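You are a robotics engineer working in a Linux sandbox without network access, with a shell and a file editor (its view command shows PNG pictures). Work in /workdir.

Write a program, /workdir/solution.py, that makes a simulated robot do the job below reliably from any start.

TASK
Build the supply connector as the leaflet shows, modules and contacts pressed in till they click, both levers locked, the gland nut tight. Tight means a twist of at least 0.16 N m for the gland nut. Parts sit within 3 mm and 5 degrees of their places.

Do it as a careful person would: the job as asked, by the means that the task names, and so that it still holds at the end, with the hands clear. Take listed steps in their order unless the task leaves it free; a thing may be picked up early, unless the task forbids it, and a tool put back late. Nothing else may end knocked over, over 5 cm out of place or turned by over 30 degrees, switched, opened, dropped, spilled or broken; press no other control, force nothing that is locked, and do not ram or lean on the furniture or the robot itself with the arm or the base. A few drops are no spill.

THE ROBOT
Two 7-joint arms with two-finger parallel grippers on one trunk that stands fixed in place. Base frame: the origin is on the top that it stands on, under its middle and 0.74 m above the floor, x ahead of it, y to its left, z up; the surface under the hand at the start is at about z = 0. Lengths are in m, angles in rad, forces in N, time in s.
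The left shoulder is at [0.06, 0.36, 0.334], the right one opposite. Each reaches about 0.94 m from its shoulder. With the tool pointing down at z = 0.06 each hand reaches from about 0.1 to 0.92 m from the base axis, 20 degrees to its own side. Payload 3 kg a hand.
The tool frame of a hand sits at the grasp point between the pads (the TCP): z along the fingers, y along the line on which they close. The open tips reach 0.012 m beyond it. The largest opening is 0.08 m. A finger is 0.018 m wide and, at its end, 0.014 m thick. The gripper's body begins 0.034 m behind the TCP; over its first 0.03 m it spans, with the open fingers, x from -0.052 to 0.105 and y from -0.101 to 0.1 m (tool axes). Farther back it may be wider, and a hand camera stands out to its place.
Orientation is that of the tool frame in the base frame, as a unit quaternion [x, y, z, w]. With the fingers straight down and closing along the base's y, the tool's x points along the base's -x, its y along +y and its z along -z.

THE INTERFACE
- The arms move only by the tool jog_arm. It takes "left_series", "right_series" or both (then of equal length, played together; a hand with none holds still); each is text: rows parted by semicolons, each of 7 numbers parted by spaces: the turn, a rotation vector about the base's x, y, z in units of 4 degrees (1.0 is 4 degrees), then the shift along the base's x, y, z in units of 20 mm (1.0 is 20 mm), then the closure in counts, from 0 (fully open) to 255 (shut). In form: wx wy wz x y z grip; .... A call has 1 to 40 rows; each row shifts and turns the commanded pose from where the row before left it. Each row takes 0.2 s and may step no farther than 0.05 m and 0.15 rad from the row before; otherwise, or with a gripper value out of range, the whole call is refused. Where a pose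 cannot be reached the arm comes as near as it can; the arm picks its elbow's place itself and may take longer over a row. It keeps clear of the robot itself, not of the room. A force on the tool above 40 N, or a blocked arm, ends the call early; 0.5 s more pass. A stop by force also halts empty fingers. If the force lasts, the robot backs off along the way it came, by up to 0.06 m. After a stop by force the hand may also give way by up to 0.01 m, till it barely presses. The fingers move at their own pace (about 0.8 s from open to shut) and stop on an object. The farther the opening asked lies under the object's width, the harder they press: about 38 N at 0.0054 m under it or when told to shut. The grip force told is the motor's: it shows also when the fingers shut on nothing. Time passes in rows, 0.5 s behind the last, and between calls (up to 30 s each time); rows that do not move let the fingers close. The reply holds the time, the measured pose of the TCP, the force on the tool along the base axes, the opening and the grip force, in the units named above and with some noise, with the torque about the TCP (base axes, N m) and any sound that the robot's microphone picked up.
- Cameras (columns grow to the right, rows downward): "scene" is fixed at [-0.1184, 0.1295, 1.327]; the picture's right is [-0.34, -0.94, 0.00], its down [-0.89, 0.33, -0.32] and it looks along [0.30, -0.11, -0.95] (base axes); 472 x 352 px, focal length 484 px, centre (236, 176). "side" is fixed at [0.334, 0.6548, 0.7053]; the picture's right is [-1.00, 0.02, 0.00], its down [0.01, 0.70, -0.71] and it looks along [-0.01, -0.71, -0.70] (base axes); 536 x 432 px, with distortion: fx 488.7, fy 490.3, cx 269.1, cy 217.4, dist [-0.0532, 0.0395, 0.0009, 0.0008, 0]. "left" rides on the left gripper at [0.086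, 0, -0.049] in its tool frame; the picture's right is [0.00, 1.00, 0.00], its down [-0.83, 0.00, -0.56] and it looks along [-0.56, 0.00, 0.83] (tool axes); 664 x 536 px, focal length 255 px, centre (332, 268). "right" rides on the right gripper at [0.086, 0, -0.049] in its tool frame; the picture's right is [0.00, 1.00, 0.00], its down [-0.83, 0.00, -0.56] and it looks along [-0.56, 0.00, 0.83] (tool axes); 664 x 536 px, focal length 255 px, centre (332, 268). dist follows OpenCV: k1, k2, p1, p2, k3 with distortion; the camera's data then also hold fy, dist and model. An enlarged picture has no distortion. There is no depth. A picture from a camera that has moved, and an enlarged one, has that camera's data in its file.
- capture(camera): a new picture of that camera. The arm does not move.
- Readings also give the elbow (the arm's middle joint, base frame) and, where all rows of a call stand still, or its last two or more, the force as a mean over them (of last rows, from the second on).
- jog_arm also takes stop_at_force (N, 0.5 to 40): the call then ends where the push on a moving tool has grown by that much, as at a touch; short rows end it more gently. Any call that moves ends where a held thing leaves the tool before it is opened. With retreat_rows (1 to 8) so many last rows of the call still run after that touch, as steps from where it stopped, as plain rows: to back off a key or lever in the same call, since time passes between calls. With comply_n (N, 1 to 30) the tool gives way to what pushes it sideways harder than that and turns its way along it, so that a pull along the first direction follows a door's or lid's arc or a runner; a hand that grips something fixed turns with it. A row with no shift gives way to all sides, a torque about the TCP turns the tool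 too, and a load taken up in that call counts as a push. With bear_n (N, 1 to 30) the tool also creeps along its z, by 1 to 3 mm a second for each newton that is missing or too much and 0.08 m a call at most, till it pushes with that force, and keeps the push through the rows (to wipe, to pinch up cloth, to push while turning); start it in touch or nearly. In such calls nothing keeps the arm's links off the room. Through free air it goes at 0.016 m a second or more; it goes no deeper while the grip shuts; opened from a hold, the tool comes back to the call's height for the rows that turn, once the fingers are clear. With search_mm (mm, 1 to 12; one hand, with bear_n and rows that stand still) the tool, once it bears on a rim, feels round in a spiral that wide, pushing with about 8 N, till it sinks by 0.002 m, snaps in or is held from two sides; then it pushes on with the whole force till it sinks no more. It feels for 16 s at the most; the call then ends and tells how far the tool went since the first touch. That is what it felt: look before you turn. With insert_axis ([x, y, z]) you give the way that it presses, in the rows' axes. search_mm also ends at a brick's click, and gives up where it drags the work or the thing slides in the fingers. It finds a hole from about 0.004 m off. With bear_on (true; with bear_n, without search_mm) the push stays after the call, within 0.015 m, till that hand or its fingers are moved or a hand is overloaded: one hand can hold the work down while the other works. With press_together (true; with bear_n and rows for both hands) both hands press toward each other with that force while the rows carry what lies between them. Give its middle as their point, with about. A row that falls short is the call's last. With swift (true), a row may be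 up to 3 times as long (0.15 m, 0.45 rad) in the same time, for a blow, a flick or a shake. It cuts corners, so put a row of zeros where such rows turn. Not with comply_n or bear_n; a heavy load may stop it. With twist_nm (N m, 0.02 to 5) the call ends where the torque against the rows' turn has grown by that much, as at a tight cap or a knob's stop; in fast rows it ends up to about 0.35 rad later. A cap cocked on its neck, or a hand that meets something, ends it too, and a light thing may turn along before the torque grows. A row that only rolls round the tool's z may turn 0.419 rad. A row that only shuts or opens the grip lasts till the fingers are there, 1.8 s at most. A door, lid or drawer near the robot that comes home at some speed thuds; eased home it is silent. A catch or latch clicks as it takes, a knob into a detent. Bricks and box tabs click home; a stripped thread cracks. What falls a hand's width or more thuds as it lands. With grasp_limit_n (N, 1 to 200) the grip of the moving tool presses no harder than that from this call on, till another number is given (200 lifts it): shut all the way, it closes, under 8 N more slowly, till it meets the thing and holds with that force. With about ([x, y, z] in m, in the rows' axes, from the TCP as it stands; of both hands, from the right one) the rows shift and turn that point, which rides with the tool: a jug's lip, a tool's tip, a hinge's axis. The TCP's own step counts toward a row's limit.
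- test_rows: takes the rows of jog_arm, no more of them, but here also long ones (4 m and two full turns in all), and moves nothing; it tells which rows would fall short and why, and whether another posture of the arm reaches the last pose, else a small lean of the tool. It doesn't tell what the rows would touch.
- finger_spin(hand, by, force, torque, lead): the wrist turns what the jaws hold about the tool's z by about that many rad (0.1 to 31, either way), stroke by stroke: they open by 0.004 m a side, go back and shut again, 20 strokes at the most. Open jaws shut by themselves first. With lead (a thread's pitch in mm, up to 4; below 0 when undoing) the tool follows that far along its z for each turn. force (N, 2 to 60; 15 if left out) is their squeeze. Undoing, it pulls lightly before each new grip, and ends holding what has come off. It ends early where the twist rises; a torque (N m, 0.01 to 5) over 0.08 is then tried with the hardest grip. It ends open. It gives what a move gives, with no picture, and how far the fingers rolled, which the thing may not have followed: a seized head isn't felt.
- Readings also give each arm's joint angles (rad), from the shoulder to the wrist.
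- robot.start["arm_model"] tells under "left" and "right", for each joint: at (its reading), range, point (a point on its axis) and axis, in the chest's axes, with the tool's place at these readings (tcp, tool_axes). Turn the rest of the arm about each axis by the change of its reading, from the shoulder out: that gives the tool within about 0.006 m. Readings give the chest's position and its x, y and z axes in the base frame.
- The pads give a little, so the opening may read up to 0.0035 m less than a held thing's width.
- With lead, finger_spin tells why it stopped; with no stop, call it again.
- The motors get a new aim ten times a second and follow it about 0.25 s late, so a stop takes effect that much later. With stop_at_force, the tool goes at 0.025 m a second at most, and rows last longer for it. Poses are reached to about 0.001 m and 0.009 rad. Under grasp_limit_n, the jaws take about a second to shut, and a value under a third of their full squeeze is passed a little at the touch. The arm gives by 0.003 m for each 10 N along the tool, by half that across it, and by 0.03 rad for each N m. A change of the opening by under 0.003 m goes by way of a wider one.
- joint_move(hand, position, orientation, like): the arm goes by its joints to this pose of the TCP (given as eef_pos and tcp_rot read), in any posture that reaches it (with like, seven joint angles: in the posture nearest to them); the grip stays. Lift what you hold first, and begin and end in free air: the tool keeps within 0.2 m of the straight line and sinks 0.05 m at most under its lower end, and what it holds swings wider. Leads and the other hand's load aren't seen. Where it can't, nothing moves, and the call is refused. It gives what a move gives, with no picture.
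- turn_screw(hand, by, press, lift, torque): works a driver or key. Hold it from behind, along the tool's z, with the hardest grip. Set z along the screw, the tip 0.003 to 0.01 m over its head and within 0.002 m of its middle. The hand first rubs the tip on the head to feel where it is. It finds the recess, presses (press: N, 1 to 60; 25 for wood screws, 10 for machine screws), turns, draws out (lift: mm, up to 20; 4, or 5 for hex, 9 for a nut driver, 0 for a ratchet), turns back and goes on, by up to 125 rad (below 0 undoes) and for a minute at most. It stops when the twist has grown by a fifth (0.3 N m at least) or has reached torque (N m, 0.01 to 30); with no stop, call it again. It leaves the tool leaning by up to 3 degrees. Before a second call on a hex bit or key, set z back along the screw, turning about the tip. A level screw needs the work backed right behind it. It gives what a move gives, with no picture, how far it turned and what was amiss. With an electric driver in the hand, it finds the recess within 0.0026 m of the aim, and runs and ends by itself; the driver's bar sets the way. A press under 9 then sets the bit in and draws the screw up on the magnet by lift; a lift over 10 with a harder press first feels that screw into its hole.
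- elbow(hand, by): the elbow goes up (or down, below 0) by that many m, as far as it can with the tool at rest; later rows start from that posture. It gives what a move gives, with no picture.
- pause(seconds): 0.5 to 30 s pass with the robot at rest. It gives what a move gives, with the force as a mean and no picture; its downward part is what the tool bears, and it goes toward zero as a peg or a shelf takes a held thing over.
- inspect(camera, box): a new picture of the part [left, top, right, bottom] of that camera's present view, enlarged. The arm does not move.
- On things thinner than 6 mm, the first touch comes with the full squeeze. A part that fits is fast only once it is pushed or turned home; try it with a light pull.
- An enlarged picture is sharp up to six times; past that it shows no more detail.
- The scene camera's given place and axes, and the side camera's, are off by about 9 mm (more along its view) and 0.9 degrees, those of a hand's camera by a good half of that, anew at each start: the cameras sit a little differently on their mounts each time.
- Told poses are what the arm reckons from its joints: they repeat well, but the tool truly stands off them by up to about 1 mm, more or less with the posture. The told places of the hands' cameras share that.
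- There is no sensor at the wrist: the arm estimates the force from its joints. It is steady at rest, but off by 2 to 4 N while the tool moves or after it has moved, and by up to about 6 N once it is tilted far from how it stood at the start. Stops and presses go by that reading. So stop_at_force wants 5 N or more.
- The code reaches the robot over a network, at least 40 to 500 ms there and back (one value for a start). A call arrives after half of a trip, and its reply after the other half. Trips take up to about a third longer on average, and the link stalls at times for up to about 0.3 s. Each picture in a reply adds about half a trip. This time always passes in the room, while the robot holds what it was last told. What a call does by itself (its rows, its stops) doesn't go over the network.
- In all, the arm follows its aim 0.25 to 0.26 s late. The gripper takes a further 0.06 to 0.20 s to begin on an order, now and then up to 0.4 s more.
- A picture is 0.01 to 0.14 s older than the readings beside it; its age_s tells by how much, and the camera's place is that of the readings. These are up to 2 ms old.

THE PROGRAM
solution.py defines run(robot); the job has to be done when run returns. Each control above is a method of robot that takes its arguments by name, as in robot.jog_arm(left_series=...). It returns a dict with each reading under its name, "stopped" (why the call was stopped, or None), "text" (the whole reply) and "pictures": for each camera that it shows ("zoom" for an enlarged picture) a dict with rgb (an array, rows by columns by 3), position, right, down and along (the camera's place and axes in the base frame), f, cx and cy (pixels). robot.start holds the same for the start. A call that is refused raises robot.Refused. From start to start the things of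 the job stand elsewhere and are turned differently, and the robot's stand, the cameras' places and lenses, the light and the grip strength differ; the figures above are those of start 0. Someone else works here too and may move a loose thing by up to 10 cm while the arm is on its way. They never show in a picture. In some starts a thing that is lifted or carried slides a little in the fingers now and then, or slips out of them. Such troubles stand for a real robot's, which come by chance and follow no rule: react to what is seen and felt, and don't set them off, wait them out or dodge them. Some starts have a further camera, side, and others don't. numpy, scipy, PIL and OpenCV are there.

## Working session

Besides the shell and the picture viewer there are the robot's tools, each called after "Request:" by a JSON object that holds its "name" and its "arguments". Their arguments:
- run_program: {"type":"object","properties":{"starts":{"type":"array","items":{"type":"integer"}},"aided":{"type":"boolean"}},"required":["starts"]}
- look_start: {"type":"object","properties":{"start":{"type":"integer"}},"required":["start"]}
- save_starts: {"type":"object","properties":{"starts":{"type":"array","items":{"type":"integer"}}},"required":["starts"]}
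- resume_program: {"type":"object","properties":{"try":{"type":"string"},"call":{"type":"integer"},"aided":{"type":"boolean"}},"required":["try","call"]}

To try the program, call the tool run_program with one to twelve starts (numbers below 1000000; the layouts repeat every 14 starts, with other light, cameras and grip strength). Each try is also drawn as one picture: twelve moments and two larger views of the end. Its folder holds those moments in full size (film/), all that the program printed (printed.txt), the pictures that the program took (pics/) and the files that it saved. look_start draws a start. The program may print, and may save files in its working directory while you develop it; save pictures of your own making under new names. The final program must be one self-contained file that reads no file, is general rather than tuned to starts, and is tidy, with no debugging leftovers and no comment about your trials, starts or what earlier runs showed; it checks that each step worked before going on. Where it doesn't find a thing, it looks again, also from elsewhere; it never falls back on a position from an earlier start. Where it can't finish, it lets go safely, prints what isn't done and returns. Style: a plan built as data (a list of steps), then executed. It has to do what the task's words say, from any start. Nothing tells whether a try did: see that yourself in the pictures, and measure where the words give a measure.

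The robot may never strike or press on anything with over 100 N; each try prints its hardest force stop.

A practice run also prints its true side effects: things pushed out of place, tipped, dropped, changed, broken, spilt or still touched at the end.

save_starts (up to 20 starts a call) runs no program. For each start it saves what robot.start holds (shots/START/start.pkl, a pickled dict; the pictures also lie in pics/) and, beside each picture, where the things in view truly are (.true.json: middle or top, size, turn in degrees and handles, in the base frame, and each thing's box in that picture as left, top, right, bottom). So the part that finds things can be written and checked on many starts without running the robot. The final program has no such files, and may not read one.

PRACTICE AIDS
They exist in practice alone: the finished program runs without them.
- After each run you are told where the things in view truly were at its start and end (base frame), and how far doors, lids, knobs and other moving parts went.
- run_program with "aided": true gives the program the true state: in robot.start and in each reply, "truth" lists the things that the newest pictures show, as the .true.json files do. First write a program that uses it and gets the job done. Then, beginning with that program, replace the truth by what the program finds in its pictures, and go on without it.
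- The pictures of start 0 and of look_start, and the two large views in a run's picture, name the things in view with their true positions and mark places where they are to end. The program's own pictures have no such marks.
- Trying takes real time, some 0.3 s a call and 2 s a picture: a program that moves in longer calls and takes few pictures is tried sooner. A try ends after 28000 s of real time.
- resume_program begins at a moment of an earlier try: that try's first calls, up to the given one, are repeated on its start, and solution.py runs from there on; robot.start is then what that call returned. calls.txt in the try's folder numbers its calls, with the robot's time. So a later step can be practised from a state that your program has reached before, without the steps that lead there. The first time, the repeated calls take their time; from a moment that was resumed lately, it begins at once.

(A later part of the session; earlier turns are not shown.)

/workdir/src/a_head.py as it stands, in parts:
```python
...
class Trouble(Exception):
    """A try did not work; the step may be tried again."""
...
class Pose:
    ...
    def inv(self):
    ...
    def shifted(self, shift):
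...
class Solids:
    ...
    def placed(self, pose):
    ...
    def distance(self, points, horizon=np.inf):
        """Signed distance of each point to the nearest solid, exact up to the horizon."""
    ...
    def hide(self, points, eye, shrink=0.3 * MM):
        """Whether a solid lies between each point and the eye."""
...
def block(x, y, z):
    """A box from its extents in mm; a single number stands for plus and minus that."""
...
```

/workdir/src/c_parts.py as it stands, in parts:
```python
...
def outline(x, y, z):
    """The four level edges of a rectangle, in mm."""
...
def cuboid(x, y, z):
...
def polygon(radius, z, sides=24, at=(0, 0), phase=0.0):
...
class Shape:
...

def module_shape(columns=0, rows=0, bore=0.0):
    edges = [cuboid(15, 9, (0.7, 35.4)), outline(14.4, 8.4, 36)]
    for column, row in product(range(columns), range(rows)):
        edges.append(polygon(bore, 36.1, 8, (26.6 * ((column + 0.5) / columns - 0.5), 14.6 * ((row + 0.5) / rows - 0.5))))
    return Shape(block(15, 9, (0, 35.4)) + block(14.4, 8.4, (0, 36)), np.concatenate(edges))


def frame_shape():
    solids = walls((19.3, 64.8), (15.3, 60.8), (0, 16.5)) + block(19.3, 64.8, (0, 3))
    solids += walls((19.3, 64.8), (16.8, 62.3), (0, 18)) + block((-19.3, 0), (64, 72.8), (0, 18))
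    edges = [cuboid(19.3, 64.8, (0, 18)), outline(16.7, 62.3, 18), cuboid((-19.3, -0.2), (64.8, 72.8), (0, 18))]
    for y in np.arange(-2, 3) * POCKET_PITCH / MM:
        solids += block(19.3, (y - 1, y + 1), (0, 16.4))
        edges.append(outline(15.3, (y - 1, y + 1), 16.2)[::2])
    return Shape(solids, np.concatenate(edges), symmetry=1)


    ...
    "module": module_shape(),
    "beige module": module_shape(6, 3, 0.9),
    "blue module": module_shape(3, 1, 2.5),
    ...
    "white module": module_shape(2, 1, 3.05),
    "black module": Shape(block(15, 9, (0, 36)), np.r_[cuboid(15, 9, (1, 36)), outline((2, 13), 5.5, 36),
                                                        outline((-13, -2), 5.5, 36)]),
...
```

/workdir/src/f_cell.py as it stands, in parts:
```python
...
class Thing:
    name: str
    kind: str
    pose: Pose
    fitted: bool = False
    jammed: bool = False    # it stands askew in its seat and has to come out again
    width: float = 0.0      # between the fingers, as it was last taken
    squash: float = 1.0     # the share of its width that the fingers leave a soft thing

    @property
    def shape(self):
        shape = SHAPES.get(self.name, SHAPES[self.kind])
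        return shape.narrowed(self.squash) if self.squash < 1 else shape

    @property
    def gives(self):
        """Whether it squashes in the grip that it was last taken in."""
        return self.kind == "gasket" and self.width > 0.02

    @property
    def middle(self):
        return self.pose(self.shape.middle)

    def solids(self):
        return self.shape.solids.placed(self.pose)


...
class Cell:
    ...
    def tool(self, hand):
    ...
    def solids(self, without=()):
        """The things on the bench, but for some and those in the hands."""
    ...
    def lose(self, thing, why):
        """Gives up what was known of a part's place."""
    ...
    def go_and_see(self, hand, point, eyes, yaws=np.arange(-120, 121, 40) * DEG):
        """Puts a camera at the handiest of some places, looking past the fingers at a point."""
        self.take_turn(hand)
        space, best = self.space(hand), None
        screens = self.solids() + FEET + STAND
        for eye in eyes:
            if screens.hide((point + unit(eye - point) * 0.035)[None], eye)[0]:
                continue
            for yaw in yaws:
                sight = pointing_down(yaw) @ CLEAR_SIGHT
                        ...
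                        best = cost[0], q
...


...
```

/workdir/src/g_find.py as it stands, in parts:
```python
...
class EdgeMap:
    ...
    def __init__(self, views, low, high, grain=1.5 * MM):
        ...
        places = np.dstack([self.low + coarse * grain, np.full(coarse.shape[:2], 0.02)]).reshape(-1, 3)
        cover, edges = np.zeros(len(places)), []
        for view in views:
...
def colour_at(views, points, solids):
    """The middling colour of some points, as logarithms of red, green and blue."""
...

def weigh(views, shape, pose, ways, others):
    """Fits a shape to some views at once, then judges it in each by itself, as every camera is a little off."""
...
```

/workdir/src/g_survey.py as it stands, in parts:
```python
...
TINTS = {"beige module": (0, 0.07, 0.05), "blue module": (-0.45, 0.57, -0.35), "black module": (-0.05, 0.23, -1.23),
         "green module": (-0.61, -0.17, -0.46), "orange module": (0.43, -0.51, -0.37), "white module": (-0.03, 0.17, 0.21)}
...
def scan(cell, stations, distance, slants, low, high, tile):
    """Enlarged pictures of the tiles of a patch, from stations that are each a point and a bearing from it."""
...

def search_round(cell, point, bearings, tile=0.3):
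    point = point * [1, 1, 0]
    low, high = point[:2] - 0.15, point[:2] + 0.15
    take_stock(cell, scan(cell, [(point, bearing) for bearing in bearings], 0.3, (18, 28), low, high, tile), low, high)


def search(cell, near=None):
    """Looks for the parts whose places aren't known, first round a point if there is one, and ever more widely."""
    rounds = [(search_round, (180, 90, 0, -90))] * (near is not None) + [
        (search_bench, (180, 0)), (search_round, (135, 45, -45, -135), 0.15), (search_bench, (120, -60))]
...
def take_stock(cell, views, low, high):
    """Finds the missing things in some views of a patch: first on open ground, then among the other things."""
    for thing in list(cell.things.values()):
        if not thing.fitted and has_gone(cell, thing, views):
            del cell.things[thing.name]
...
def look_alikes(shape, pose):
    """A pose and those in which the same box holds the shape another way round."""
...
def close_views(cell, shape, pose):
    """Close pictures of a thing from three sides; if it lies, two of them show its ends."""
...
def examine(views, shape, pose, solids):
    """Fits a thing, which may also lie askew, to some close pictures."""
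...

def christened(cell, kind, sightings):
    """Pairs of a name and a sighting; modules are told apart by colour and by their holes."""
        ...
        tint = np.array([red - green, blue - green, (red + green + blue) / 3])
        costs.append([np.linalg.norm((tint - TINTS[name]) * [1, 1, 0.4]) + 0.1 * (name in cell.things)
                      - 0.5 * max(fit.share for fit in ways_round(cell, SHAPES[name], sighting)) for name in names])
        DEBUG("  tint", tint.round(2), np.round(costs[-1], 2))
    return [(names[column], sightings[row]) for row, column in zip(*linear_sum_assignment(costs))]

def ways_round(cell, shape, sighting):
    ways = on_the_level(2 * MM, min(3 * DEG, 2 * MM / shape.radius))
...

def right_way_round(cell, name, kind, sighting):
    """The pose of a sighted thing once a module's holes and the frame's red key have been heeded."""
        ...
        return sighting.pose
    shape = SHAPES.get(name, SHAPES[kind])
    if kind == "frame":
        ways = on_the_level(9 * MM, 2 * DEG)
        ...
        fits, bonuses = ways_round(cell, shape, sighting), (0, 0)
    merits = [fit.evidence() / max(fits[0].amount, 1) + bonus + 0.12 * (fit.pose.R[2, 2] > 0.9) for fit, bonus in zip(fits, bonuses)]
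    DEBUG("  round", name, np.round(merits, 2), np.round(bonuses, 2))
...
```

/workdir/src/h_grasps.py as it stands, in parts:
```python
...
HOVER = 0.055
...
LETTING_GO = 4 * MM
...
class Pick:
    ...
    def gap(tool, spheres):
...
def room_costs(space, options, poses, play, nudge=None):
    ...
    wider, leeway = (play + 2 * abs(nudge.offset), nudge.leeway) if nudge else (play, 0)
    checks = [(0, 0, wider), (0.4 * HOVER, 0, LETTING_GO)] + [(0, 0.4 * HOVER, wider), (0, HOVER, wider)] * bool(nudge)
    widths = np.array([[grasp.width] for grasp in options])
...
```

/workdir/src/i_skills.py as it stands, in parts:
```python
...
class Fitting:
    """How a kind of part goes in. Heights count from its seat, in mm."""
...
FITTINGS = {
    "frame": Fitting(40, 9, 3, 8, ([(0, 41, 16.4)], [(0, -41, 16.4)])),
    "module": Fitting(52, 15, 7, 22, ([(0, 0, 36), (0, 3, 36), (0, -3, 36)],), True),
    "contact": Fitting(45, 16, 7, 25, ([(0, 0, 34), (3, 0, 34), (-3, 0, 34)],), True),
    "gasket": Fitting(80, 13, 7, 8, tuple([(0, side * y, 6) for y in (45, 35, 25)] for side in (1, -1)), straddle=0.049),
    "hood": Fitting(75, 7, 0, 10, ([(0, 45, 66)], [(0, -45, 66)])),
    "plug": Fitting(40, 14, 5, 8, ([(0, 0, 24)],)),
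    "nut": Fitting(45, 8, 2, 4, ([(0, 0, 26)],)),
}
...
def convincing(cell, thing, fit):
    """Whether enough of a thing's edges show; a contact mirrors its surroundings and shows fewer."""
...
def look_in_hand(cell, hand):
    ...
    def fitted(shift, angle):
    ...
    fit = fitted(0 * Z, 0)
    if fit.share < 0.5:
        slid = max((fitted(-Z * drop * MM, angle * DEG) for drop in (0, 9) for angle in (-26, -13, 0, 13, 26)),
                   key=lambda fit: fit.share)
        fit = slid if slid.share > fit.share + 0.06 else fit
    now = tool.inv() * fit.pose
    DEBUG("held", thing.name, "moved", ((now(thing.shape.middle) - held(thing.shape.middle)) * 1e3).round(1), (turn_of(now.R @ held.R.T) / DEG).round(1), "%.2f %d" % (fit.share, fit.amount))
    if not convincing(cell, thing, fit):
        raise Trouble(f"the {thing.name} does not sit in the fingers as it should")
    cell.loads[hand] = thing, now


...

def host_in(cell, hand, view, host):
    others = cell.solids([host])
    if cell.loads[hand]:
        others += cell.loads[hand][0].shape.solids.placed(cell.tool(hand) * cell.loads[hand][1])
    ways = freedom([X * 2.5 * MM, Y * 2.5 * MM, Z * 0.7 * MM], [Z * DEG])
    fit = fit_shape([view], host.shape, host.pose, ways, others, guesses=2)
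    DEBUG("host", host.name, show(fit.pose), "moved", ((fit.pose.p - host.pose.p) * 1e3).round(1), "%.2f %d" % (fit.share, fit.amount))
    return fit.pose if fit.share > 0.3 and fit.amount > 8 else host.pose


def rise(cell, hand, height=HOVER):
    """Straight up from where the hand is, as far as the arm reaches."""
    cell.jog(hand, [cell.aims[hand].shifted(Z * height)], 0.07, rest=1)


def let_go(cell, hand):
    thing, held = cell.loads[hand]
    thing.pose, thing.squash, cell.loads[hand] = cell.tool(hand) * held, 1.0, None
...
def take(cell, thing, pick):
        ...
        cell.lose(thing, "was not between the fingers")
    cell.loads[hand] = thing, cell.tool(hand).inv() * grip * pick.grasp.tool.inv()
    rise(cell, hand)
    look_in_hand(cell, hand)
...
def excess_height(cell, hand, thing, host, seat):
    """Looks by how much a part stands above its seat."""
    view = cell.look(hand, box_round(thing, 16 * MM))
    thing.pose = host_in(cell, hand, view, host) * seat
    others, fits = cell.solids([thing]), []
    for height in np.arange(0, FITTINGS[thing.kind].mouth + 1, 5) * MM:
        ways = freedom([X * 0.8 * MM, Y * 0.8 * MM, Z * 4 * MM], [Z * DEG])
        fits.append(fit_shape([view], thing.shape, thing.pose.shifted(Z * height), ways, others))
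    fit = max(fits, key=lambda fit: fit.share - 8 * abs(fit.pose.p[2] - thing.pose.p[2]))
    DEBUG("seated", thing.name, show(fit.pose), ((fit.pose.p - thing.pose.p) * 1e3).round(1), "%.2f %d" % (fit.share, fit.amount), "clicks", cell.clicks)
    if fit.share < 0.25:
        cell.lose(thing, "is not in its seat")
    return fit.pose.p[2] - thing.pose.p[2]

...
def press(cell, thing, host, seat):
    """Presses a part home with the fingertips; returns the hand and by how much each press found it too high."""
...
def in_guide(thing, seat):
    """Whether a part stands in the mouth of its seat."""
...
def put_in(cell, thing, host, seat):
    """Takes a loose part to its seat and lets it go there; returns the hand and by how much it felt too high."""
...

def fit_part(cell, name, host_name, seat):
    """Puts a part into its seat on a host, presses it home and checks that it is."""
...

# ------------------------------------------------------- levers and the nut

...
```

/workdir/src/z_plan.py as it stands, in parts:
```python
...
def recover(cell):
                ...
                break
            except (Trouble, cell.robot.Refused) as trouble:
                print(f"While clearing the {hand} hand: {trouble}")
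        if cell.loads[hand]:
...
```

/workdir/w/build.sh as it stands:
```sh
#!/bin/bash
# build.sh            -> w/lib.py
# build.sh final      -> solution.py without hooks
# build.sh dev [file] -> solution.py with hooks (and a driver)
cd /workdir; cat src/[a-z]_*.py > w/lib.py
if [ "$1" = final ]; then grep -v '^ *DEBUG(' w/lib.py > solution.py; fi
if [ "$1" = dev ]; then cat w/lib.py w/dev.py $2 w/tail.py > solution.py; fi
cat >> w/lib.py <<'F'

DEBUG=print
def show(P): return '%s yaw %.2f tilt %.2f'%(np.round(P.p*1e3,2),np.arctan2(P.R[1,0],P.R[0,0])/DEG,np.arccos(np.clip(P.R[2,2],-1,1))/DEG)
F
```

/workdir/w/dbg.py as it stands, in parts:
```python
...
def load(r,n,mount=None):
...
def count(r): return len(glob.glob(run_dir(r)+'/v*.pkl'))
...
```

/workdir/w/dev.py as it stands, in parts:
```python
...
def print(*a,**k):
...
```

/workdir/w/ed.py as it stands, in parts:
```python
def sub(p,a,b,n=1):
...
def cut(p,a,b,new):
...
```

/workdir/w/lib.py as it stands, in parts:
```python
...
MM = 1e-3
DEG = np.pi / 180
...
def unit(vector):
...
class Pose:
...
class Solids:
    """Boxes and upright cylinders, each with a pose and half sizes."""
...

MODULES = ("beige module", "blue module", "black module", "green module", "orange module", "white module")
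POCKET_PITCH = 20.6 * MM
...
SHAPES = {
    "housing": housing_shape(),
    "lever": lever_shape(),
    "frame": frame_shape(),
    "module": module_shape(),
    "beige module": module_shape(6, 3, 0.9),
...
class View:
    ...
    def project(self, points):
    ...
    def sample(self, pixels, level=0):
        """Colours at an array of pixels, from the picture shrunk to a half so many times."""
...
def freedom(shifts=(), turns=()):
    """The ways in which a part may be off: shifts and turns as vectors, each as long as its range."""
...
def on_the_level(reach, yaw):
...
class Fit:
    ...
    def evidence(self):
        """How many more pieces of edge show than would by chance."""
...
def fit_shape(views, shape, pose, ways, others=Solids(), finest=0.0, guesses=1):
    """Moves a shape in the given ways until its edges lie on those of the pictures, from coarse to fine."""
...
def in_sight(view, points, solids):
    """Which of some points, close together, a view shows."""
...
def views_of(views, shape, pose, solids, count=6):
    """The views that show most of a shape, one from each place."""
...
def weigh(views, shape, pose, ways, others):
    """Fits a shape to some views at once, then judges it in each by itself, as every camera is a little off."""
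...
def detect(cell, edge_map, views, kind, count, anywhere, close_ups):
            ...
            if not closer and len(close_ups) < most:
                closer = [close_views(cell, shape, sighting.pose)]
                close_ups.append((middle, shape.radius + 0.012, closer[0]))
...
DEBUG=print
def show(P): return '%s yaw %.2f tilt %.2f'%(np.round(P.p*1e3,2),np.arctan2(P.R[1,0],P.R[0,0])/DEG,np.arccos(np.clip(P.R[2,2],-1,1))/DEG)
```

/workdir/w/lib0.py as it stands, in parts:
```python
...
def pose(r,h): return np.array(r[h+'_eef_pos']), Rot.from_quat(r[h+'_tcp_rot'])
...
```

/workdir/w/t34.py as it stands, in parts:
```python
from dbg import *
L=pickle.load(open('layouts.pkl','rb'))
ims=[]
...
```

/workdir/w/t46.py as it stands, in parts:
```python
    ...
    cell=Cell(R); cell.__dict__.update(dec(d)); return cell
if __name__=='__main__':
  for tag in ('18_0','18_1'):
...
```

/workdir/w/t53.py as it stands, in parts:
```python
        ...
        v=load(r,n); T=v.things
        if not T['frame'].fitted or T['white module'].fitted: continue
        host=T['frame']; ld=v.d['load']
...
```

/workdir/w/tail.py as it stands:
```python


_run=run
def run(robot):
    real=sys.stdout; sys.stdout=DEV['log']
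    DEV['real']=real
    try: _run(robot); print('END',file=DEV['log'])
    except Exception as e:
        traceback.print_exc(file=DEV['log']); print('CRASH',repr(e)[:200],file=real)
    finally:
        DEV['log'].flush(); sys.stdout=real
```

```bash
cd /workdir/w; ls -d ../runs/03[2-9]* ../runs/04* | tr '\n' ' '; cat > t54.py <<'E'
from dbg import *
import sys,time,glob,os
HOLES={"beige module":(6,3,.9),"blue module":(3,1,2.5),"black module":(2,1,5),"green module":(4,2,1.15),"orange module":(3,2,1.55),"white module":(2,1,3.05)}
def hole_centres(columns,rows):
    return np.array([(26.6*((c+.5)/columns-.5),14.6*((r+.5)/rows-.5)) for c,r in product(range(columns),range(rows))])
def hole_likeness(views,pose,solids):
    grid=np.mgrid[-13:13.1:.5,-7:7.1:.5].reshape(2,-1).T
    shifts=np.mgrid[-1.5:1.6:.5,-1.5:1.6:.5].reshape(2,-1).T
    patterns=np.array([np.clip(np.linalg.norm(grid[:,None]-hole_centres(c,r),axis=2).min(1)-b+.5,0,1) for c,r,b in HOLES.values()])
    patterns=unit(patterns-patterns.mean(1,keepdims=True))
    top=pose(np.dstack([grid+shifts[:,None],np.full((len(shifts),len(grid)),36)])*MM)
    scores=[]
    for view in views:
        if unit(view.pose.p-pose.p)@pose.R[:,2]>.4 and in_sight(view,top[len(top)//2,::17],solids).mean()>.9:
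            shade=view.sample(view.project(top)).mean(2)
            scores.append((unit(shade-shade.mean(1,keepdims=True))@patterns.T).max(0))
    return np.sum(scores+[np.zeros(6)],0)/max(len(scores),1),len(scores)
LAY=pickle.load(open('layouts.pkl','rb'))
if __name__=='__main__':
  for d in sys.argv[1:]:
    k=int(d.split('start')[1])%14
    V=[load(d,n) for n in range(1,min(count(d),75)+1)]; V=[v for v in V if {'scan','close_views'}&set(v.d['caller'])]
    if not V: continue
    L=LAY[k]
    for name in MODULES:
        a,p,R=L[name]; P=Pose(p,R)
        vs=views_of(V,SHAPES['module'],P,Solids())
        P=weigh(vs,SHAPES['module'],P,on_the_level(3*MM,5*DEG),Solids()).pose
        t0=time.time(); s,n=hole_likeness(vs,P,Solids()); i=MODULES.index(name)
        if name[:3] in('bei','whi') or s[i]-np.delete(s,i).max()<.15: print(d[-6:],k,name[:6],n,s.round(2),'lying' if R[2,2]<.9 else '','%.2fs'%(time.time()-t0))
E
python t54.py 040_start62 040_start68 040_start57 040_start63 040_start65 040_start56
```

```text
../runs/032_start0 ../runs/033_start13 ../runs/034_start13 ../runs/035_start42 ../runs/035_start46 ../runs/035_start48 ../runs/035_start49 ../runs/035_start51 ../runs/035_start52 ../runs/035_start54 ../runs/036_start54 ../runs/037_start0 ../runs/038_start0 ../runs/039_start54 ../runs/040_start56 ../runs/040_start57 ../runs/040_start62 ../runs/040_start63 ../runs/040_start65 ../runs/040_start68 tart62 6 beige  1 [0.67 0.04 0.02 0.02 0.06 0.01] lying 0.01s
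tart62 6 green  4 [0.05 0.15 0.11 0.26 0.1  0.17]  0.02s
tart62 6 white  5 [ 0.02  0.37  0.79 -0.01 -0.    0.85]  0.02s
tart68 12 beige  6 [0.89 0.08 0.1  0.03 0.15 0.06]  0.02s
tart68 12 white  4 [ 0.01  0.38  0.89  0.   -0.01  0.85]  0.02s
tart57 1 beige  6 [0.9  0.08 0.06 0.02 0.15 0.05]  0.02s
tart57 1 white  6 [0.03 0.36 0.94 0.03 0.02 0.76]  0.02s
tart63 7 beige  6 [0.91 0.07 0.05 0.02 0.15 0.05]  0.02s
tart63 7 white  6 [ 0.03  0.37  0.78  0.01 -0.    0.86]  0.02s
tart65 9 beige  6 [0.85 0.08 0.03 0.02 0.12 0.04]  0.02s
tart65 9 white  3 [0.05 0.33 0.72 0.01 0.   0.78]  0.01s
tart56 0 beige  5 [0.78 0.07 0.07 0.03 0.12 0.05]  0.02s
tart56 0 white  6 [ 0.03  0.36  0.81 -0.    0.    0.83]  0.02s
```

```bash
cd /workdir/w; cat ed.py; cat > p1.py <<'E'
from ed import *
# modules' holes
cut('c_parts.py','def module_shape(','def frame_shape','''# Columns, rows and radius (mm) of the holes in each module's top.
HOLES = dict(zip(MODULES, ((6, 3, 0.9), (3, 1, 2.5), (2, 1, 5.0), (4, 2, 1.15), (3, 2, 1.55), (2, 1, 3.05))))


def hole_centres(columns, rows):
    return [(26.6 * ((column + 0.5) / columns - 0.5), 14.6 * ((row + 0.5) / rows - 0.5))
            for column, row in product(range(columns), range(rows))]


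def module_shape(columns=0, rows=0, bore=0.0):
    edges = [cuboid(15, 9, (0.7, 35.4)), outline(14.4, 8.4, 36)]
    edges += [polygon(bore, 36.1, 8, centre) for centre in hole_centres(columns, rows)]
    return Shape(block(15, 9, (0, 35.4)) + block(14.4, 8.4, (0, 36)), np.concatenate(edges))


''')
cut('c_parts.py','    "beige module": module_shape(6','    "black module": Shape(','''    **{name: module_shape(*holes) for name, holes in HOLES.items() if name != "black module"},
''')
sub('g_find.py','''def weigh(views''','''def hole_likeness(views, pose, solids):
    """For each module, how like its holes the top of one at a pose looks (-1 to 1)."""
    grid = np.mgrid[-13:13.1:0.5, -7:7.1:0.5].reshape(2, -1).T
    shifts = np.mgrid[-1.5:1.6:0.5, -1.5:1.6:0.5].reshape(2, -1).T
    patterns = np.array([np.clip(np.linalg.norm(grid[:, None] - hole_centres(*counts), axis=2).min(1) - bore + 0.5, 0, 1)
                         for *counts, bore in HOLES.values()])
    patterns = unit(patterns - patterns.mean(1, keepdims=True))
    top, scores = pose(np.dstack([grid + shifts[:, None], np.full((len(shifts), len(grid)), 36)]) * MM), []
    for view in views:
        if unit(view.pose.p - pose.p) @ pose.R[:, 2] > 0.4 and in_sight(view, top[len(top) // 2, ::17], solids).mean() > 0.9:
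            shade = view.sample(view.project(top)).mean(2)
            scores.append((unit(shade - shade.mean(1, keepdims=True)) @ patterns.T).max(0))
    return dict(zip(HOLES, np.mean(scores or [np.zeros(len(HOLES))], axis=0)))


def weigh(views''')
sub('g_find.py','''cover, edges = np.zeros(len(places)), []''','''cover, edges = np.zeros(len(places)), [np.zeros((0, 8))]''')
cut('g_survey.py','''        costs.append([np.linalg.norm((tint''','''        DEBUG("  tint"''','''        holes = [hole_likeness(sighting.views, pose, solids) for pose in look_alikes(SHAPES[kind], sighting.pose)]
        costs.append([np.linalg.norm((tint - TINTS[name]) * [1, 1, 0.4]) + 0.1 * (name in cell.things)
                      - 0.4 * max(likeness[name] for likeness in holes) for name in names])
''')
cut('g_survey.py','def ways_round(','def right_way_round','')
cut('g_survey.py','''    shape = SHAPES.get(name, SHAPES[kind])
    if kind == "frame":''','''    merits = [fit.evidence()''','''    shape, solids = SHAPES[name], cell.solids()
    ways = on_the_level(9 * MM, 2 * DEG) if kind == "frame" else on_the_level(2 * MM, 3 * DEG)
    fits = [weigh(sighting.views, shape, pose, ways, solids) for pose in look_alikes(shape, sighting.pose)]
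    if kind == "frame":
        key = np.array(list(product((-15, -10, -5), (67.5, 70), (0, 9, 18)))) * MM
        colours = [colour_at(sighting.views, fit.pose(key), shape.solids.placed(fit.pose)) for fit in fits]
        bonuses = [min(red - green, 0.5) for red, green, _ in colours]
    else:
        bonuses = [0.5 * hole_likeness(sighting.views, fit.pose, solids)[name] for fit in fits]
''')
sub('g_survey.py','''def christened(''','''def look_closely(cell, thing):
    """Finds from three sides how a part lies that may have moved a little."""
    views = close_views(cell, thing.shape, thing.pose)
    sighting = examine(views, thing.shape, thing.pose, cell.solids([thing]))
    if sighting.score < 0.35:
        cell.lose(thing, "is not where it was")
    thing.pose = sighting.pose


def christened(''')
sub('g_survey.py','''    for thing in list(cell.things.values()):
        if not thing.fitted and has_gone''','''    if not views:
        return
    for thing in list(cell.things.values()):
        if not thing.fitted and has_gone''')
sub('f_cell.py','''        for eye in eyes:
            if screens.hide((point + unit(eye - point) * 0.035)[None], eye)[0]:
                continue
''','''        clear = [eye for eye in eyes if not screens.hide((point + unit(eye - point) * 0.035)[None], eye)[0]]
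        for eye in clear or eyes * (screens.distance(point + Z * 2 * MM) < 0.01):
''')
sub('f_cell.py','''    fitted: bool = False
''','''    fitted: bool = False
    latched_in: str = ""    # the name of the thing that it has clicked into
''')
sub('h_grasps.py','''checks = [(0, 0, wider), (0.4 * HOVER, 0, LETTING_GO)] + [(0, 0.4 * HOVER, wider), (0, HOVER, wider)] * bool(nudge)''',
'''checks = [(0, 0, wider), (0, 0, -MM), (0.4 * HOVER, 0, LETTING_GO)]
    checks += [(0, 0.4 * HOVER, wider), (0, HOVER, wider)] * bool(nudge)''')
cut('i_skills.py','''    if fit.share < 0.5:
        slid''','''    now = tool.inv() * fit.pose''','''    shift, angle = fit.pose.gap(tool * held)
    if fit.share < (0.35 if shift < 1.5 * MM and angle < 4 * DEG else 0.5):
        slid = max((fitted(-Z * drop * MM, angle * DEG) for drop in (0, 9) for angle in (-26, -13, 0, 13, 26)),
                   key=Fit.evidence)
        fit = slid if slid.evidence() > 1.5 * fit.evidence() + 5 else fit
''')
cut('i_skills.py','def host_in(','def rise(','''def host_in(cell, hand, view, host):
    """Where a fitted thing stands in a view, going also by the parts that have clicked into it."""
    guests = [thing for thing in cell.things.values() if thing.latched_in == host.name]
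    poses = [host.pose.inv() * guest.pose for guest in guests]
    shape = Shape(sum((guest.shape.solids.placed(pose) for guest, pose in zip(guests, poses)), host.shape.solids),
                  np.concatenate([host.shape.edges, *(pose(guest.shape.edges) for guest, pose in zip(guests, poses))]),
                  host.shape.barrels)
    others = cell.solids([host, *guests])
    if cell.loads[hand]:
        others += cell.loads[hand][0].shape.solids.placed(cell.tool(hand) * cell.loads[hand][1])
    ways = freedom([X * 3 * MM, Y * 3.5 * MM, Z * 0.7 * MM], [Z * DEG])
    fit = fit_shape([view], shape, host.pose, ways, others, guesses=3)
    DEBUG("host", host.name, show(fit.pose), "moved", ((fit.pose.p - host.pose.p) * 1e3).round(1), "%.2f %d" % (fit.share, fit.amount))
    return fit.pose if fit.share > 0.3 and fit.amount > 25 else host.pose


''')
sub('i_skills.py','''    if not convincing(cell, thing, fit):
        cell.lose(thing, "is not where it was")
    thing.pose = fit.pose if thing.shape.symmetry or fit.pose.R[2, 2] < 0.99 else Pose(fit.pose.p, thing.pose.R)
''','''    if convincing(cell, thing, fit):
        thing.pose = fit.pose if thing.shape.symmetry or fit.pose.R[2, 2] < 0.99 else Pose(fit.pose.p, thing.pose.R)
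    elif not thing.jammed:
        cell.lose(thing, "is not where it was")
''')
sub('i_skills.py','''    cell.loads[hand] = thing, cell.tool(hand).inv() * grip * pick.grasp.tool.inv()
''','''    cell.loads[hand], thing.jammed = (thing, cell.tool(hand).inv() * grip * pick.grasp.tool.inv()), False
''')
sub('i_skills.py','"nut": Fitting(45, 8, 2, 4,','"nut": Fitting(45, 8, 2, 5,')
cut('i_skills.py','def fit_part(','# ------------------------------------------------------- levers','''def is_home(cell, hand, thing, host, seat, felt):
    """Whether a part that felt too high by so much is home: by its click, or else by sight."""
    if FITTINGS[thing.kind].clicks:
        return felt < 3 * MM if cell.clicks else felt < 1.2 * MM and cell.tries > 1
    leeway = 0.25 * MM * cell.tries
    return felt < 2 * MM + leeway and excess_height(cell, hand, thing, host, seat) < 3 * MM + 2 * leeway


def fit_part(cell, name, host_name, seat):
    """Puts a part into its seat on a host, presses it home and checks that it is."""
    if name not in cell.things:
        search(cell, cell.last_seen)
    if name not in cell.things:
        raise Trouble(f"the {name} is nowhere to be seen")
    thing, host = cell.things[name], cell.things[host_name]
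    fitting, hand, felt = FITTINGS[thing.kind], None, np.inf
    if thing.jammed or not in_guide(thing, host.pose * seat):
        hand, felt = put_in(cell, thing, host, seat)
    thing.pose = host.pose * seat
    if not is_home(cell, hand, thing, host, seat, felt):
        hand, heights = press(cell, thing, host, seat)
        if heights.min() < -0.4 * MM * max(fitting.force, 8):
            cell.lose(thing, "is not in its seat")
        if heights.max() > 5 * MM:
            thing.pose, thing.jammed = thing.pose.shifted(Z * heights.mean()), True
            look_closely(cell, thing)
        if thing.jammed or not is_home(cell, hand, thing, host, seat, heights.max()):
            raise Trouble(f"the {name} does not go home")
    thing.fitted, thing.latched_in = True, host_name * fitting.clicks


''')
sub('i_skills.py','''    thing.pose = host_in(cell, hand, view, host) * seat
    others, fits = cell.solids([thing]), []
''','''    home, others, fits = host_in(cell, hand, view, host) * seat, cell.solids([thing]), []
''')
sub('i_skills.py','thing.shape, thing.pose.shifted(Z * height), ways, others))','thing.shape, home.shifted(Z * height), ways, others))')
sub('i_skills.py','8 * abs(fit.pose.p[2] - thing.pose.p[2]))','8 * abs(fit.pose.p[2] - home.p[2]))')
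sub('i_skills.py','''((fit.pose.p - thing.pose.p) * 1e3).round(1), "%.2f %d" % (fit.share, fit.amount), "clicks"''','''((fit.pose.p - home.p) * 1e3).round(1), "%.2f %d" % (fit.share, fit.amount), "clicks"''')
sub('i_skills.py','    return fit.pose.p[2] - thing.pose.p[2]','    return fit.pose.p[2] - home.p[2]')
sub('z_plan.py','''        except (Trouble, cell.robot.Refused) as trouble:
            print(f"Trouble with''','''        except (Trouble, cell.robot.Refused, ValueError, LookupError) as trouble:
            DEBUG("" if isinstance(trouble, (Trouble, cell.robot.Refused)) else "BUG " + traceback.format_exc())
            print(f"Trouble with''')
E
python p1.py && ./build.sh && grep -n "Thing(" *.py ../src/*.py | grep -v "^lib\|^p1" | cut -c1-170; sed -n 1,58p ../src/a_head.py | grep -v '^$' | tail -36
```

```text
def sub(p,a,b,n=1):
    p='/workdir/src/'+p; s=open(p).read(); assert s.count(a)>=1,(p,a); open(p,'w').write(s.replace(a,b) if n==0 else s.replace(a,b,n))
def cut(p,a,b,new):
    p='/workdir/src/'+p; s=open(p).read(); i=s.index(a); j=s.index(b,i+1) if b else len(s); open(p,'w').write(s[:i]+new+s[j:])
cmp.py:7:    T={n:Thing(n,t[1]['kind'],Pose(*t[1]['pose'][1:])) for n,t in d['things'].items()}; o=[]; used=set()
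cmp.py:9:        x=Thing(n,a,Pose(p,R)); c=[t for t in T.values() if (t.name==n or a=='contact'==t.kind)]
dbg.py:30:    v.d=d; v.hand=d['hand']; v.id=n; v.tool=Pose(*d['tool']); v.things={k:Thing(k,a,Pose(p,R),f) for k,(a,p,R,f) in d['things'].items()}
dev.py:59:            if x[0]=='Thing': return Thing(**dec(x[1]))
dev.py:75:        n={'contact':'first contact','contact2':'second contact'}.get(n,n); cell.things[n]=Thing(n,a,Pose(p,R),a in('housing','leaflet'))
e2.py:10:    H=Pose([.255,hy,0]); cell.things['housing']=Thing('housing','housing',H,True)
t15.py:15:        a,p,R=L[n]; t=Thing(n,a,Pose(p,R))
t17.py:6:    return [v for v in vs if v.pose.p[2]>.3],{n:Thing(n,a,Pose(p,R)) for n,(a,p,R) in LAY[k].items()}
t20.py:13:    a,p,R=LAY[k][n]; t=Thing(n,a,Pose(p,R)); row=[]
t28.py:3:def state(r,tag): return {n:Thing(n,t[1]['kind'],Pose(*t[1]['pose'][1:])) for n,t in pickle.load(open(run_dir(r)+'/s%s.pkl'%tag,'rb'))[0]['things'].items()}
t30.py:7:        n={'contact':'first contact','contact2':'second contact'}.get(n,n); cell.things[n]=Thing(n,a,Pose(p,R),a in('housing','leaflet'))
t46.py:9:            if x[0]=='Thing': return Thing(**dec(x[1]))
../src/f_cell.py:97:        self.things["housing"] = Thing("housing", "housing", pose, True)
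../src/f_cell.py:98:        self.things.update({name: Thing(name, "lever", pose * lever_pose(name, 0), True) for name in LEVERS})
../src/g_survey.py:134:            cell.things["leaflet"] = Thing("leaflet", "leaflet", Pose(fit.pose.p * [1, 1, 0], fit.pose.R), True)
../src/g_survey.py:173:                cell.things[name] = Thing(name, kind, right_way_round(cell, name, kind, sighting))
plan (PLAN, at the end) is carried out step by step. Every part is found by
fitting its shape to the edges in the pictures, is looked at again in the
fingers before it is fitted, and is checked in its place afterwards.
Lengths are in m, angles in rad, unless a name or a comment says otherwise.
"""
from dataclasses import dataclass, field
from functools import cache
from itertools import product
import cv2
import numpy as np
from scipy import ndimage
from scipy.optimize import least_squares, linear_sum_assignment
from scipy.spatial.transform import Rotation
MM = 1e-3
DEG = np.pi / 180
X, Y, Z = np.eye(3)
HANDS = ("left", "right")
class Trouble(Exception):
    """A try did not work; the step may be tried again."""
class Lost(Trouble):
    """A part is no longer where it was thought to be."""
# ---------------------------------------------------------------- geometry
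def rot(axis, angle):
    """Rotation matrices about a unit axis, for one angle or an array of them."""
    cross = np.cross(np.eye(3), axis)
    angle = np.asarray(angle, float)[..., None, None]
    return np.eye(3) + np.sin(angle) * cross + (1 - np.cos(angle)) * (cross @ cross)
def turn(vector):
    return Rotation.from_rotvec(vector).as_matrix()
def turn_of(matrix):
    return Rotation.from_matrix(matrix).as_rotvec()
def unit(vector):
    return vector / np.maximum(np.linalg.norm(vector, axis=-1, keepdims=True), 1e-12)
def angle_between(a, b):
    return float(np.arccos(np.clip(unit(a) @ unit(b), -1, 1)))
@dataclass
```

```bash
cd /workdir/w; cat > p2.py <<'E'
from ed import *
sub('f_cell.py','''        clear = [eye for eye in eyes if not screens.hide((point + unit(eye - point) * 0.035)[None], eye)[0]]
        for eye in clear or eyes * (screens.distance(point + Z * 2 * MM) < 0.01):
''','''        for eye in eyes:
            if screens.hide((point + unit(eye - point) * 0.035)[None], eye)[0]:
                continue
''')
cut('g_survey.py','def search_round(','def search(','''def search_round(cell, point, bearings, tile=0.3):
    column = np.linspace(point * [1, 1, 0], point * [1, 1, 0] + Z * 0.14, 15)
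    top = max([column[0], *column[cell.solids().distance(column) < 5 * MM]], key=lambda place: place[2])
    low, high = point[:2] - 0.15, point[:2] + 0.15
    views = scan(cell, [(top, bearing) for bearing in bearings], 0.3 - top[2] / 2, (18, 28), low, high, tile)
    take_stock(cell, views, low, high)


''')
E
python p2.py && ./build.sh && cat t31.py && (timeout 560 python t31.py 0 1 2 3 4 5 6 > /tmp/a.txt 2>&1 & timeout 560 python t31.py 7 8 9 10 11 12 13 > /tmp/b.txt 2>&1; wait; cat /tmp/a.txt /tmp/b.txt | cut -c1-200)
```

```text
from t30 import *
import time,sys
lib.DEBUG=lambda *a:None
for k in map(int,sys.argv[1:]):
    cell=cell_of(k); out=[]
    for st in PLAN[5:]:
        if st.action is not fit_part: continue
        n,h,s=st.arguments; th=cell.things[n]; t=time.time(); txt=''
        for _ in range(3):
            goals=seat_goals(th,cell.things[h].pose*s); pk=plan_pick(cell,th,goals)
            if pk: 
                g=pk.grasp; cell.loads[pk.hand]=th,g.tool.inv(); th.width=g.width; cell.now[pk.hand+'_opening']=g.width
                cell.robot.q[pk.hand]=pk.postures[0]; cell.now[pk.hand+'_joint angles']=pk.postures[0]
                num,q=plan_delivery(cell,pk.hand,goals); cell.loads[pk.hand]=None; cell.robot.q[pk.hand]=REST_POSTURE; cell.note(cell.robot.reply())
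                lean=np.arccos(-g.tool.R[2,2])/DEG
                txt+='%s%d/w%d+%d/l%s'%(pk.hand[0],round(lean),g.width*1e3,round((pk.opening-g.width)*1e3),'X' if num is None else '%.0f'%((goals.poses[num].p[2]-(cell.things[h].pose*s).p[2])*1e3)); break
            goals=free_spots(cell,th)
            for nd in NUDGES:
                pk=plan_pick(cell,th,goals,nd)
                if pk: break
            if not pk: txt+='IMPOSSIBLE'; break
            g=pk.grasp; cell.loads[pk.hand]=th,g.tool.inv(); th.width=g.width; cell.now[pk.hand+'_opening']=g.width
            num,q=plan_delivery(cell,pk.hand,goals); cell.loads[pk.hand]=None; cell.note(cell.robot.reply())
            txt+='s%d,%d'%(round(nd.skew/DEG),nd.offset*1e3)+'RE[%s%d/w%d+%d]'%(pk.hand[0],round(np.arccos(-g.tool.R[2,2])/DEG),g.width*1e3,round((pk.opening-g.width)*1e3)); th.pose=goals.poses[num]
        out.append('%s:%s%s'%(n[:4],txt,'(%ds)'%(time.time()-t) if time.time()-t>3 else '')); seat(cell,st)
    print(k,' '.join(out),flush=True)
0 fram:l0/w38+16/l0(11s) beig:r0/w30+16/l0 blue:l0/w30+16/l0 blac:r0/w30+16/l0 gree:r0/w30+16/l0 oran:r30/w30+16/l0 whit:l0/w30+16/l0 firs:l0/w11+16/l0(9s) seco:r0/w11+16/l0(4s) gask:l0/w57+16/l0(4s) 
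1 fram:l0/w38+16/l0 beig:l0/w30+16/l0 blue:l0/w30+16/l0 blac:l0/w30+16/l0 gree:l15/w30+16/l0 oran:l0/w30+16/l0 whit:s0,0RE[l0/w18+16]l0/w30+16/l0 firs:l0/w11+16/l0(4s) seco:l35/w11+16/l0(4s) gask:r0/w
2 fram:l0/w38+16/l0 beig:r30/w18+16/l0 blue:l0/w30+16/l0 blac:r0/w30+16/l0 gree:l0/w30+16/l0 oran:l0/w30+16/l0 whit:r15/w30+16/l0 firs:l0/w11+16/l0(4s) seco:l0/w11+16/l0(4s) gask:l0/w57+16/l0 hood:r0/
3 fram:l0/w38+16/l0 beig:l15/w30+16/l0 blue:l0/w30+16/l0 blac:l0/w30+16/l0 gree:l0/w30+16/l0 oran:l0/w30+16/l0 whit:l0/w30+16/l0 firs:l0/w11+16/l0(6s) seco:r0/w11+16/l0(7s) gask:r15/w57+16/l5 hood:r15
4 fram:l0/w38+16/l0 beig:l0/w30+16/l0 blue:l0/w30+16/l0 blac:l0/w30+16/l0 gree:s-17,0RE[r35/w30+16]l0/w30+16/l0 oran:l15/w30+16/l0 whit:l0/w30+16/l0 firs:l0/w11+16/l0(5s) seco:l15/w11+16/l0(3s) gask:r
5 fram:l0/w38+16/l0 beig:l0/w30+16/l0 blue:l0/w30+16/l0 blac:l0/w30+16/l0 gree:l0/w30+16/l0 oran:l0/w30+16/l0 whit:l0/w30+16/l0 firs:l0/w11+16/l0(6s) seco:r15/w11+16/l0(4s) gask:s0,0RE[r0/w5+16]r0/w57
6 fram:l0/w38+16/l0 beig:l50/w30+16/l2 blue:l60/w30+16/l0 blac:l0/w30+16/l0 gree:l0/w30+16/l0 oran:s0,0RE[l0/w18+16]l0/w30+16/l0(5s) whit:l0/w30+16/l0 firs:l0/w11+16/l0(3s) seco:l30/w11+16/l0(3s) gask
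7 fram:l0/w38+16/l0(11s) beig:r0/w18+16/l0 blue:l0/w30+16/l0 blac:l0/w30+16/l0 gree:l0/w30+16/l0 oran:s0,0RE[r0/w18+10]r0/w30+16/l0(10s) whit:l15/w30+16/l0 firs:l0/w11+16/l0(10s) seco:r50/w11+16/l0(7s
8 fram:l0/w38+16/l0 beig:r0/w30+16/l0 blue:l0/w30+16/l0 blac:r0/w30+16/l0 gree:r15/w30+16/l0 oran:r0/w30+16/l0 whit:l0/w30+16/l0 firs:r0/w11+16/l0(8s) seco:l0/w11+16/l0(4s) gask:l0/w57+16/l0 hood:r0/w
9 fram:l0/w43+6/l0 beig:l0/w30+16/l0 blue:l0/w30+16/l0 blac:l15/w30+16/l0 gree:l0/w30+16/l0 oran:l30/w30+16/l0 whit:l0/w30+16/l0 firs:r0/w11+16/l0(6s) seco:s-17,-12RE[r145/w8+34]r60/w11+16/l2(22s) gas
10 fram:l0/w38+16/l0 beig:l0/w30+16/l0 blue:s0,0RE[l90/w36+16]l60/w30+16/l7(3s) blac:r0/w30+16/l0 gree:r0/w30+16/l0 oran:l0/w30+16/l0 whit:l0/w30+16/l0 firs:l0/w11+16/l0(5s) seco:l0/w11+16/l0(4s) gask
11 fram:l0/w38+16/l0 beig:l0/w30+16/l0 blue:l0/w30+16/l0 blac:r15/w30+16/l0 gree:l0/w30+16/l0 oran:l15/w30+16/l0 whit:l0/w30+16/l0 firs:l0/w11+16/l0(7s) seco:l0/w11+16/l0(4s) gask:s0,0RE[l0/w5+16]l0/w
12 fram:l0/w38+16/l0 beig:l0/w30+16/l0 blue:l0/w30+16/l0 blac:r0/w30+16/l0 gree:l0/w30+16/l0 oran:r0/w30+16/l0 whit:l0/w30+16/l0 firs:l0/w11+16/l0(4s) seco:l0/w11+16/l0(5s) gask:s0,0RE[l35/w5+10]l0/w5
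13 fram:l0/w38+16/l0 beig:l35/w30+16/l2 blue:l0/w30+16/l0 blac:l0/w30+16/l0 gree:l0/w30+16/l0 oran:l0/w30+16/l0 whit:l0/w30+16/l0 firs:l0/w11+16/l0(6s) seco:r15/w11+16/l0(4s) gask:s0,0RE[r0/w5+16]r0/w
```

```bash
cd /workdir/w; grep -c "IMPOSS\|lX" /tmp/a.txt /tmp/b.txt; cat /tmp/a.txt /tmp/b.txt | sed 's/.*seco:/seco:/' | cut -c1-170; ./build.sh dev
```

```text
/tmp/a.txt:0
/tmp/b.txt:0
seco:r0/w11+16/l0(4s) gask:l0/w57+16/l0(4s) hood:r0/w55+16/l0 plug:l0/w18+16/l2(5s) nut:r0/w34+16/l0(4s)
seco:l35/w11+16/l0(4s) gask:r0/w57+16/l0 hood:r15/w55+16/l0 plug:r15/w18+16/l3(7s) nut:r15/w34+16/l0
seco:l0/w11+16/l0(4s) gask:l0/w57+16/l0 hood:r0/w55+16/l0 plug:l15/w18+16/l3 nut:r15/w34+16/l0(3s)
seco:r0/w11+16/l0(7s) gask:r15/w57+16/l5 hood:r15/w55+16/l0 plug:r15/w18+16/l3(6s) nut:r15/w34+16/l0
seco:l15/w11+16/l0(3s) gask:r15/w57+16/l5 hood:l15/w55+16/l0 plug:r15/w18+16/l3(5s) nut:r15/w34+16/l0(3s)
seco:r15/w11+16/l0(4s) gask:s0,0RE[r0/w5+16]r0/w57+16/l0(7s) hood:r15/w55+16/l0 plug:r15/w18+16/l3(6s) nut:r15/w34+16/l0(3s)
seco:l30/w11+16/l0(3s) gask:r15/w57+16/l5 hood:r35/w55+16/l0 plug:r15/w18+16/l3(5s) nut:r15/w34+16/l0(3s)
seco:r50/w11+16/l0(7s) gask:l0/w57+16/l0(4s) hood:r35/w27+16/l0(3s) plug:l0/w18+16/l2(4s) nut:r15/w34+16/l0(4s)
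seco:l0/w11+16/l0(4s) gask:l0/w57+16/l0 hood:r0/w27+16/l0 plug:l0/w18+16/l2(6s) nut:r0/w34+16/l0
seco:s-17,-12RE[r145/w8+34]r60/w11+16/l2(22s) gask:s0,0RE[l0/w5+16]l0/w57+16/l0(4s) hood:l0/w55+16/l0 plug:r0/w18+16/l2 nut:r0/w34+16/l0
seco:l0/w11+16/l0(4s) gask:l0/w57+16/l0 hood:r0/w55+16/l0 plug:r0/w18+16/l2(3s) nut:l30/w34+16/l0
seco:l0/w11+16/l0(4s) gask:s0,0RE[l0/w5+16]l0/w57+16/l0(5s) hood:r0/w55+16/l0 plug:r0/w18+16/l2(3s) nut:r0/w34+16/l0
seco:l0/w11+16/l0(5s) gask:s0,0RE[l35/w5+10]l0/w57+16/l0(3s) hood:r0/w55+16/l0 plug:r0/w18+16/l2(3s) nut:l0/w34+16/l0
seco:r15/w11+16/l0(4s) gask:s0,0RE[r0/w5+16]r0/w57+16/l0(4s) hood:r40/w27+16/l0 plug:l0/w18+16/l2(5s) nut:r0/w34+16/l0
```

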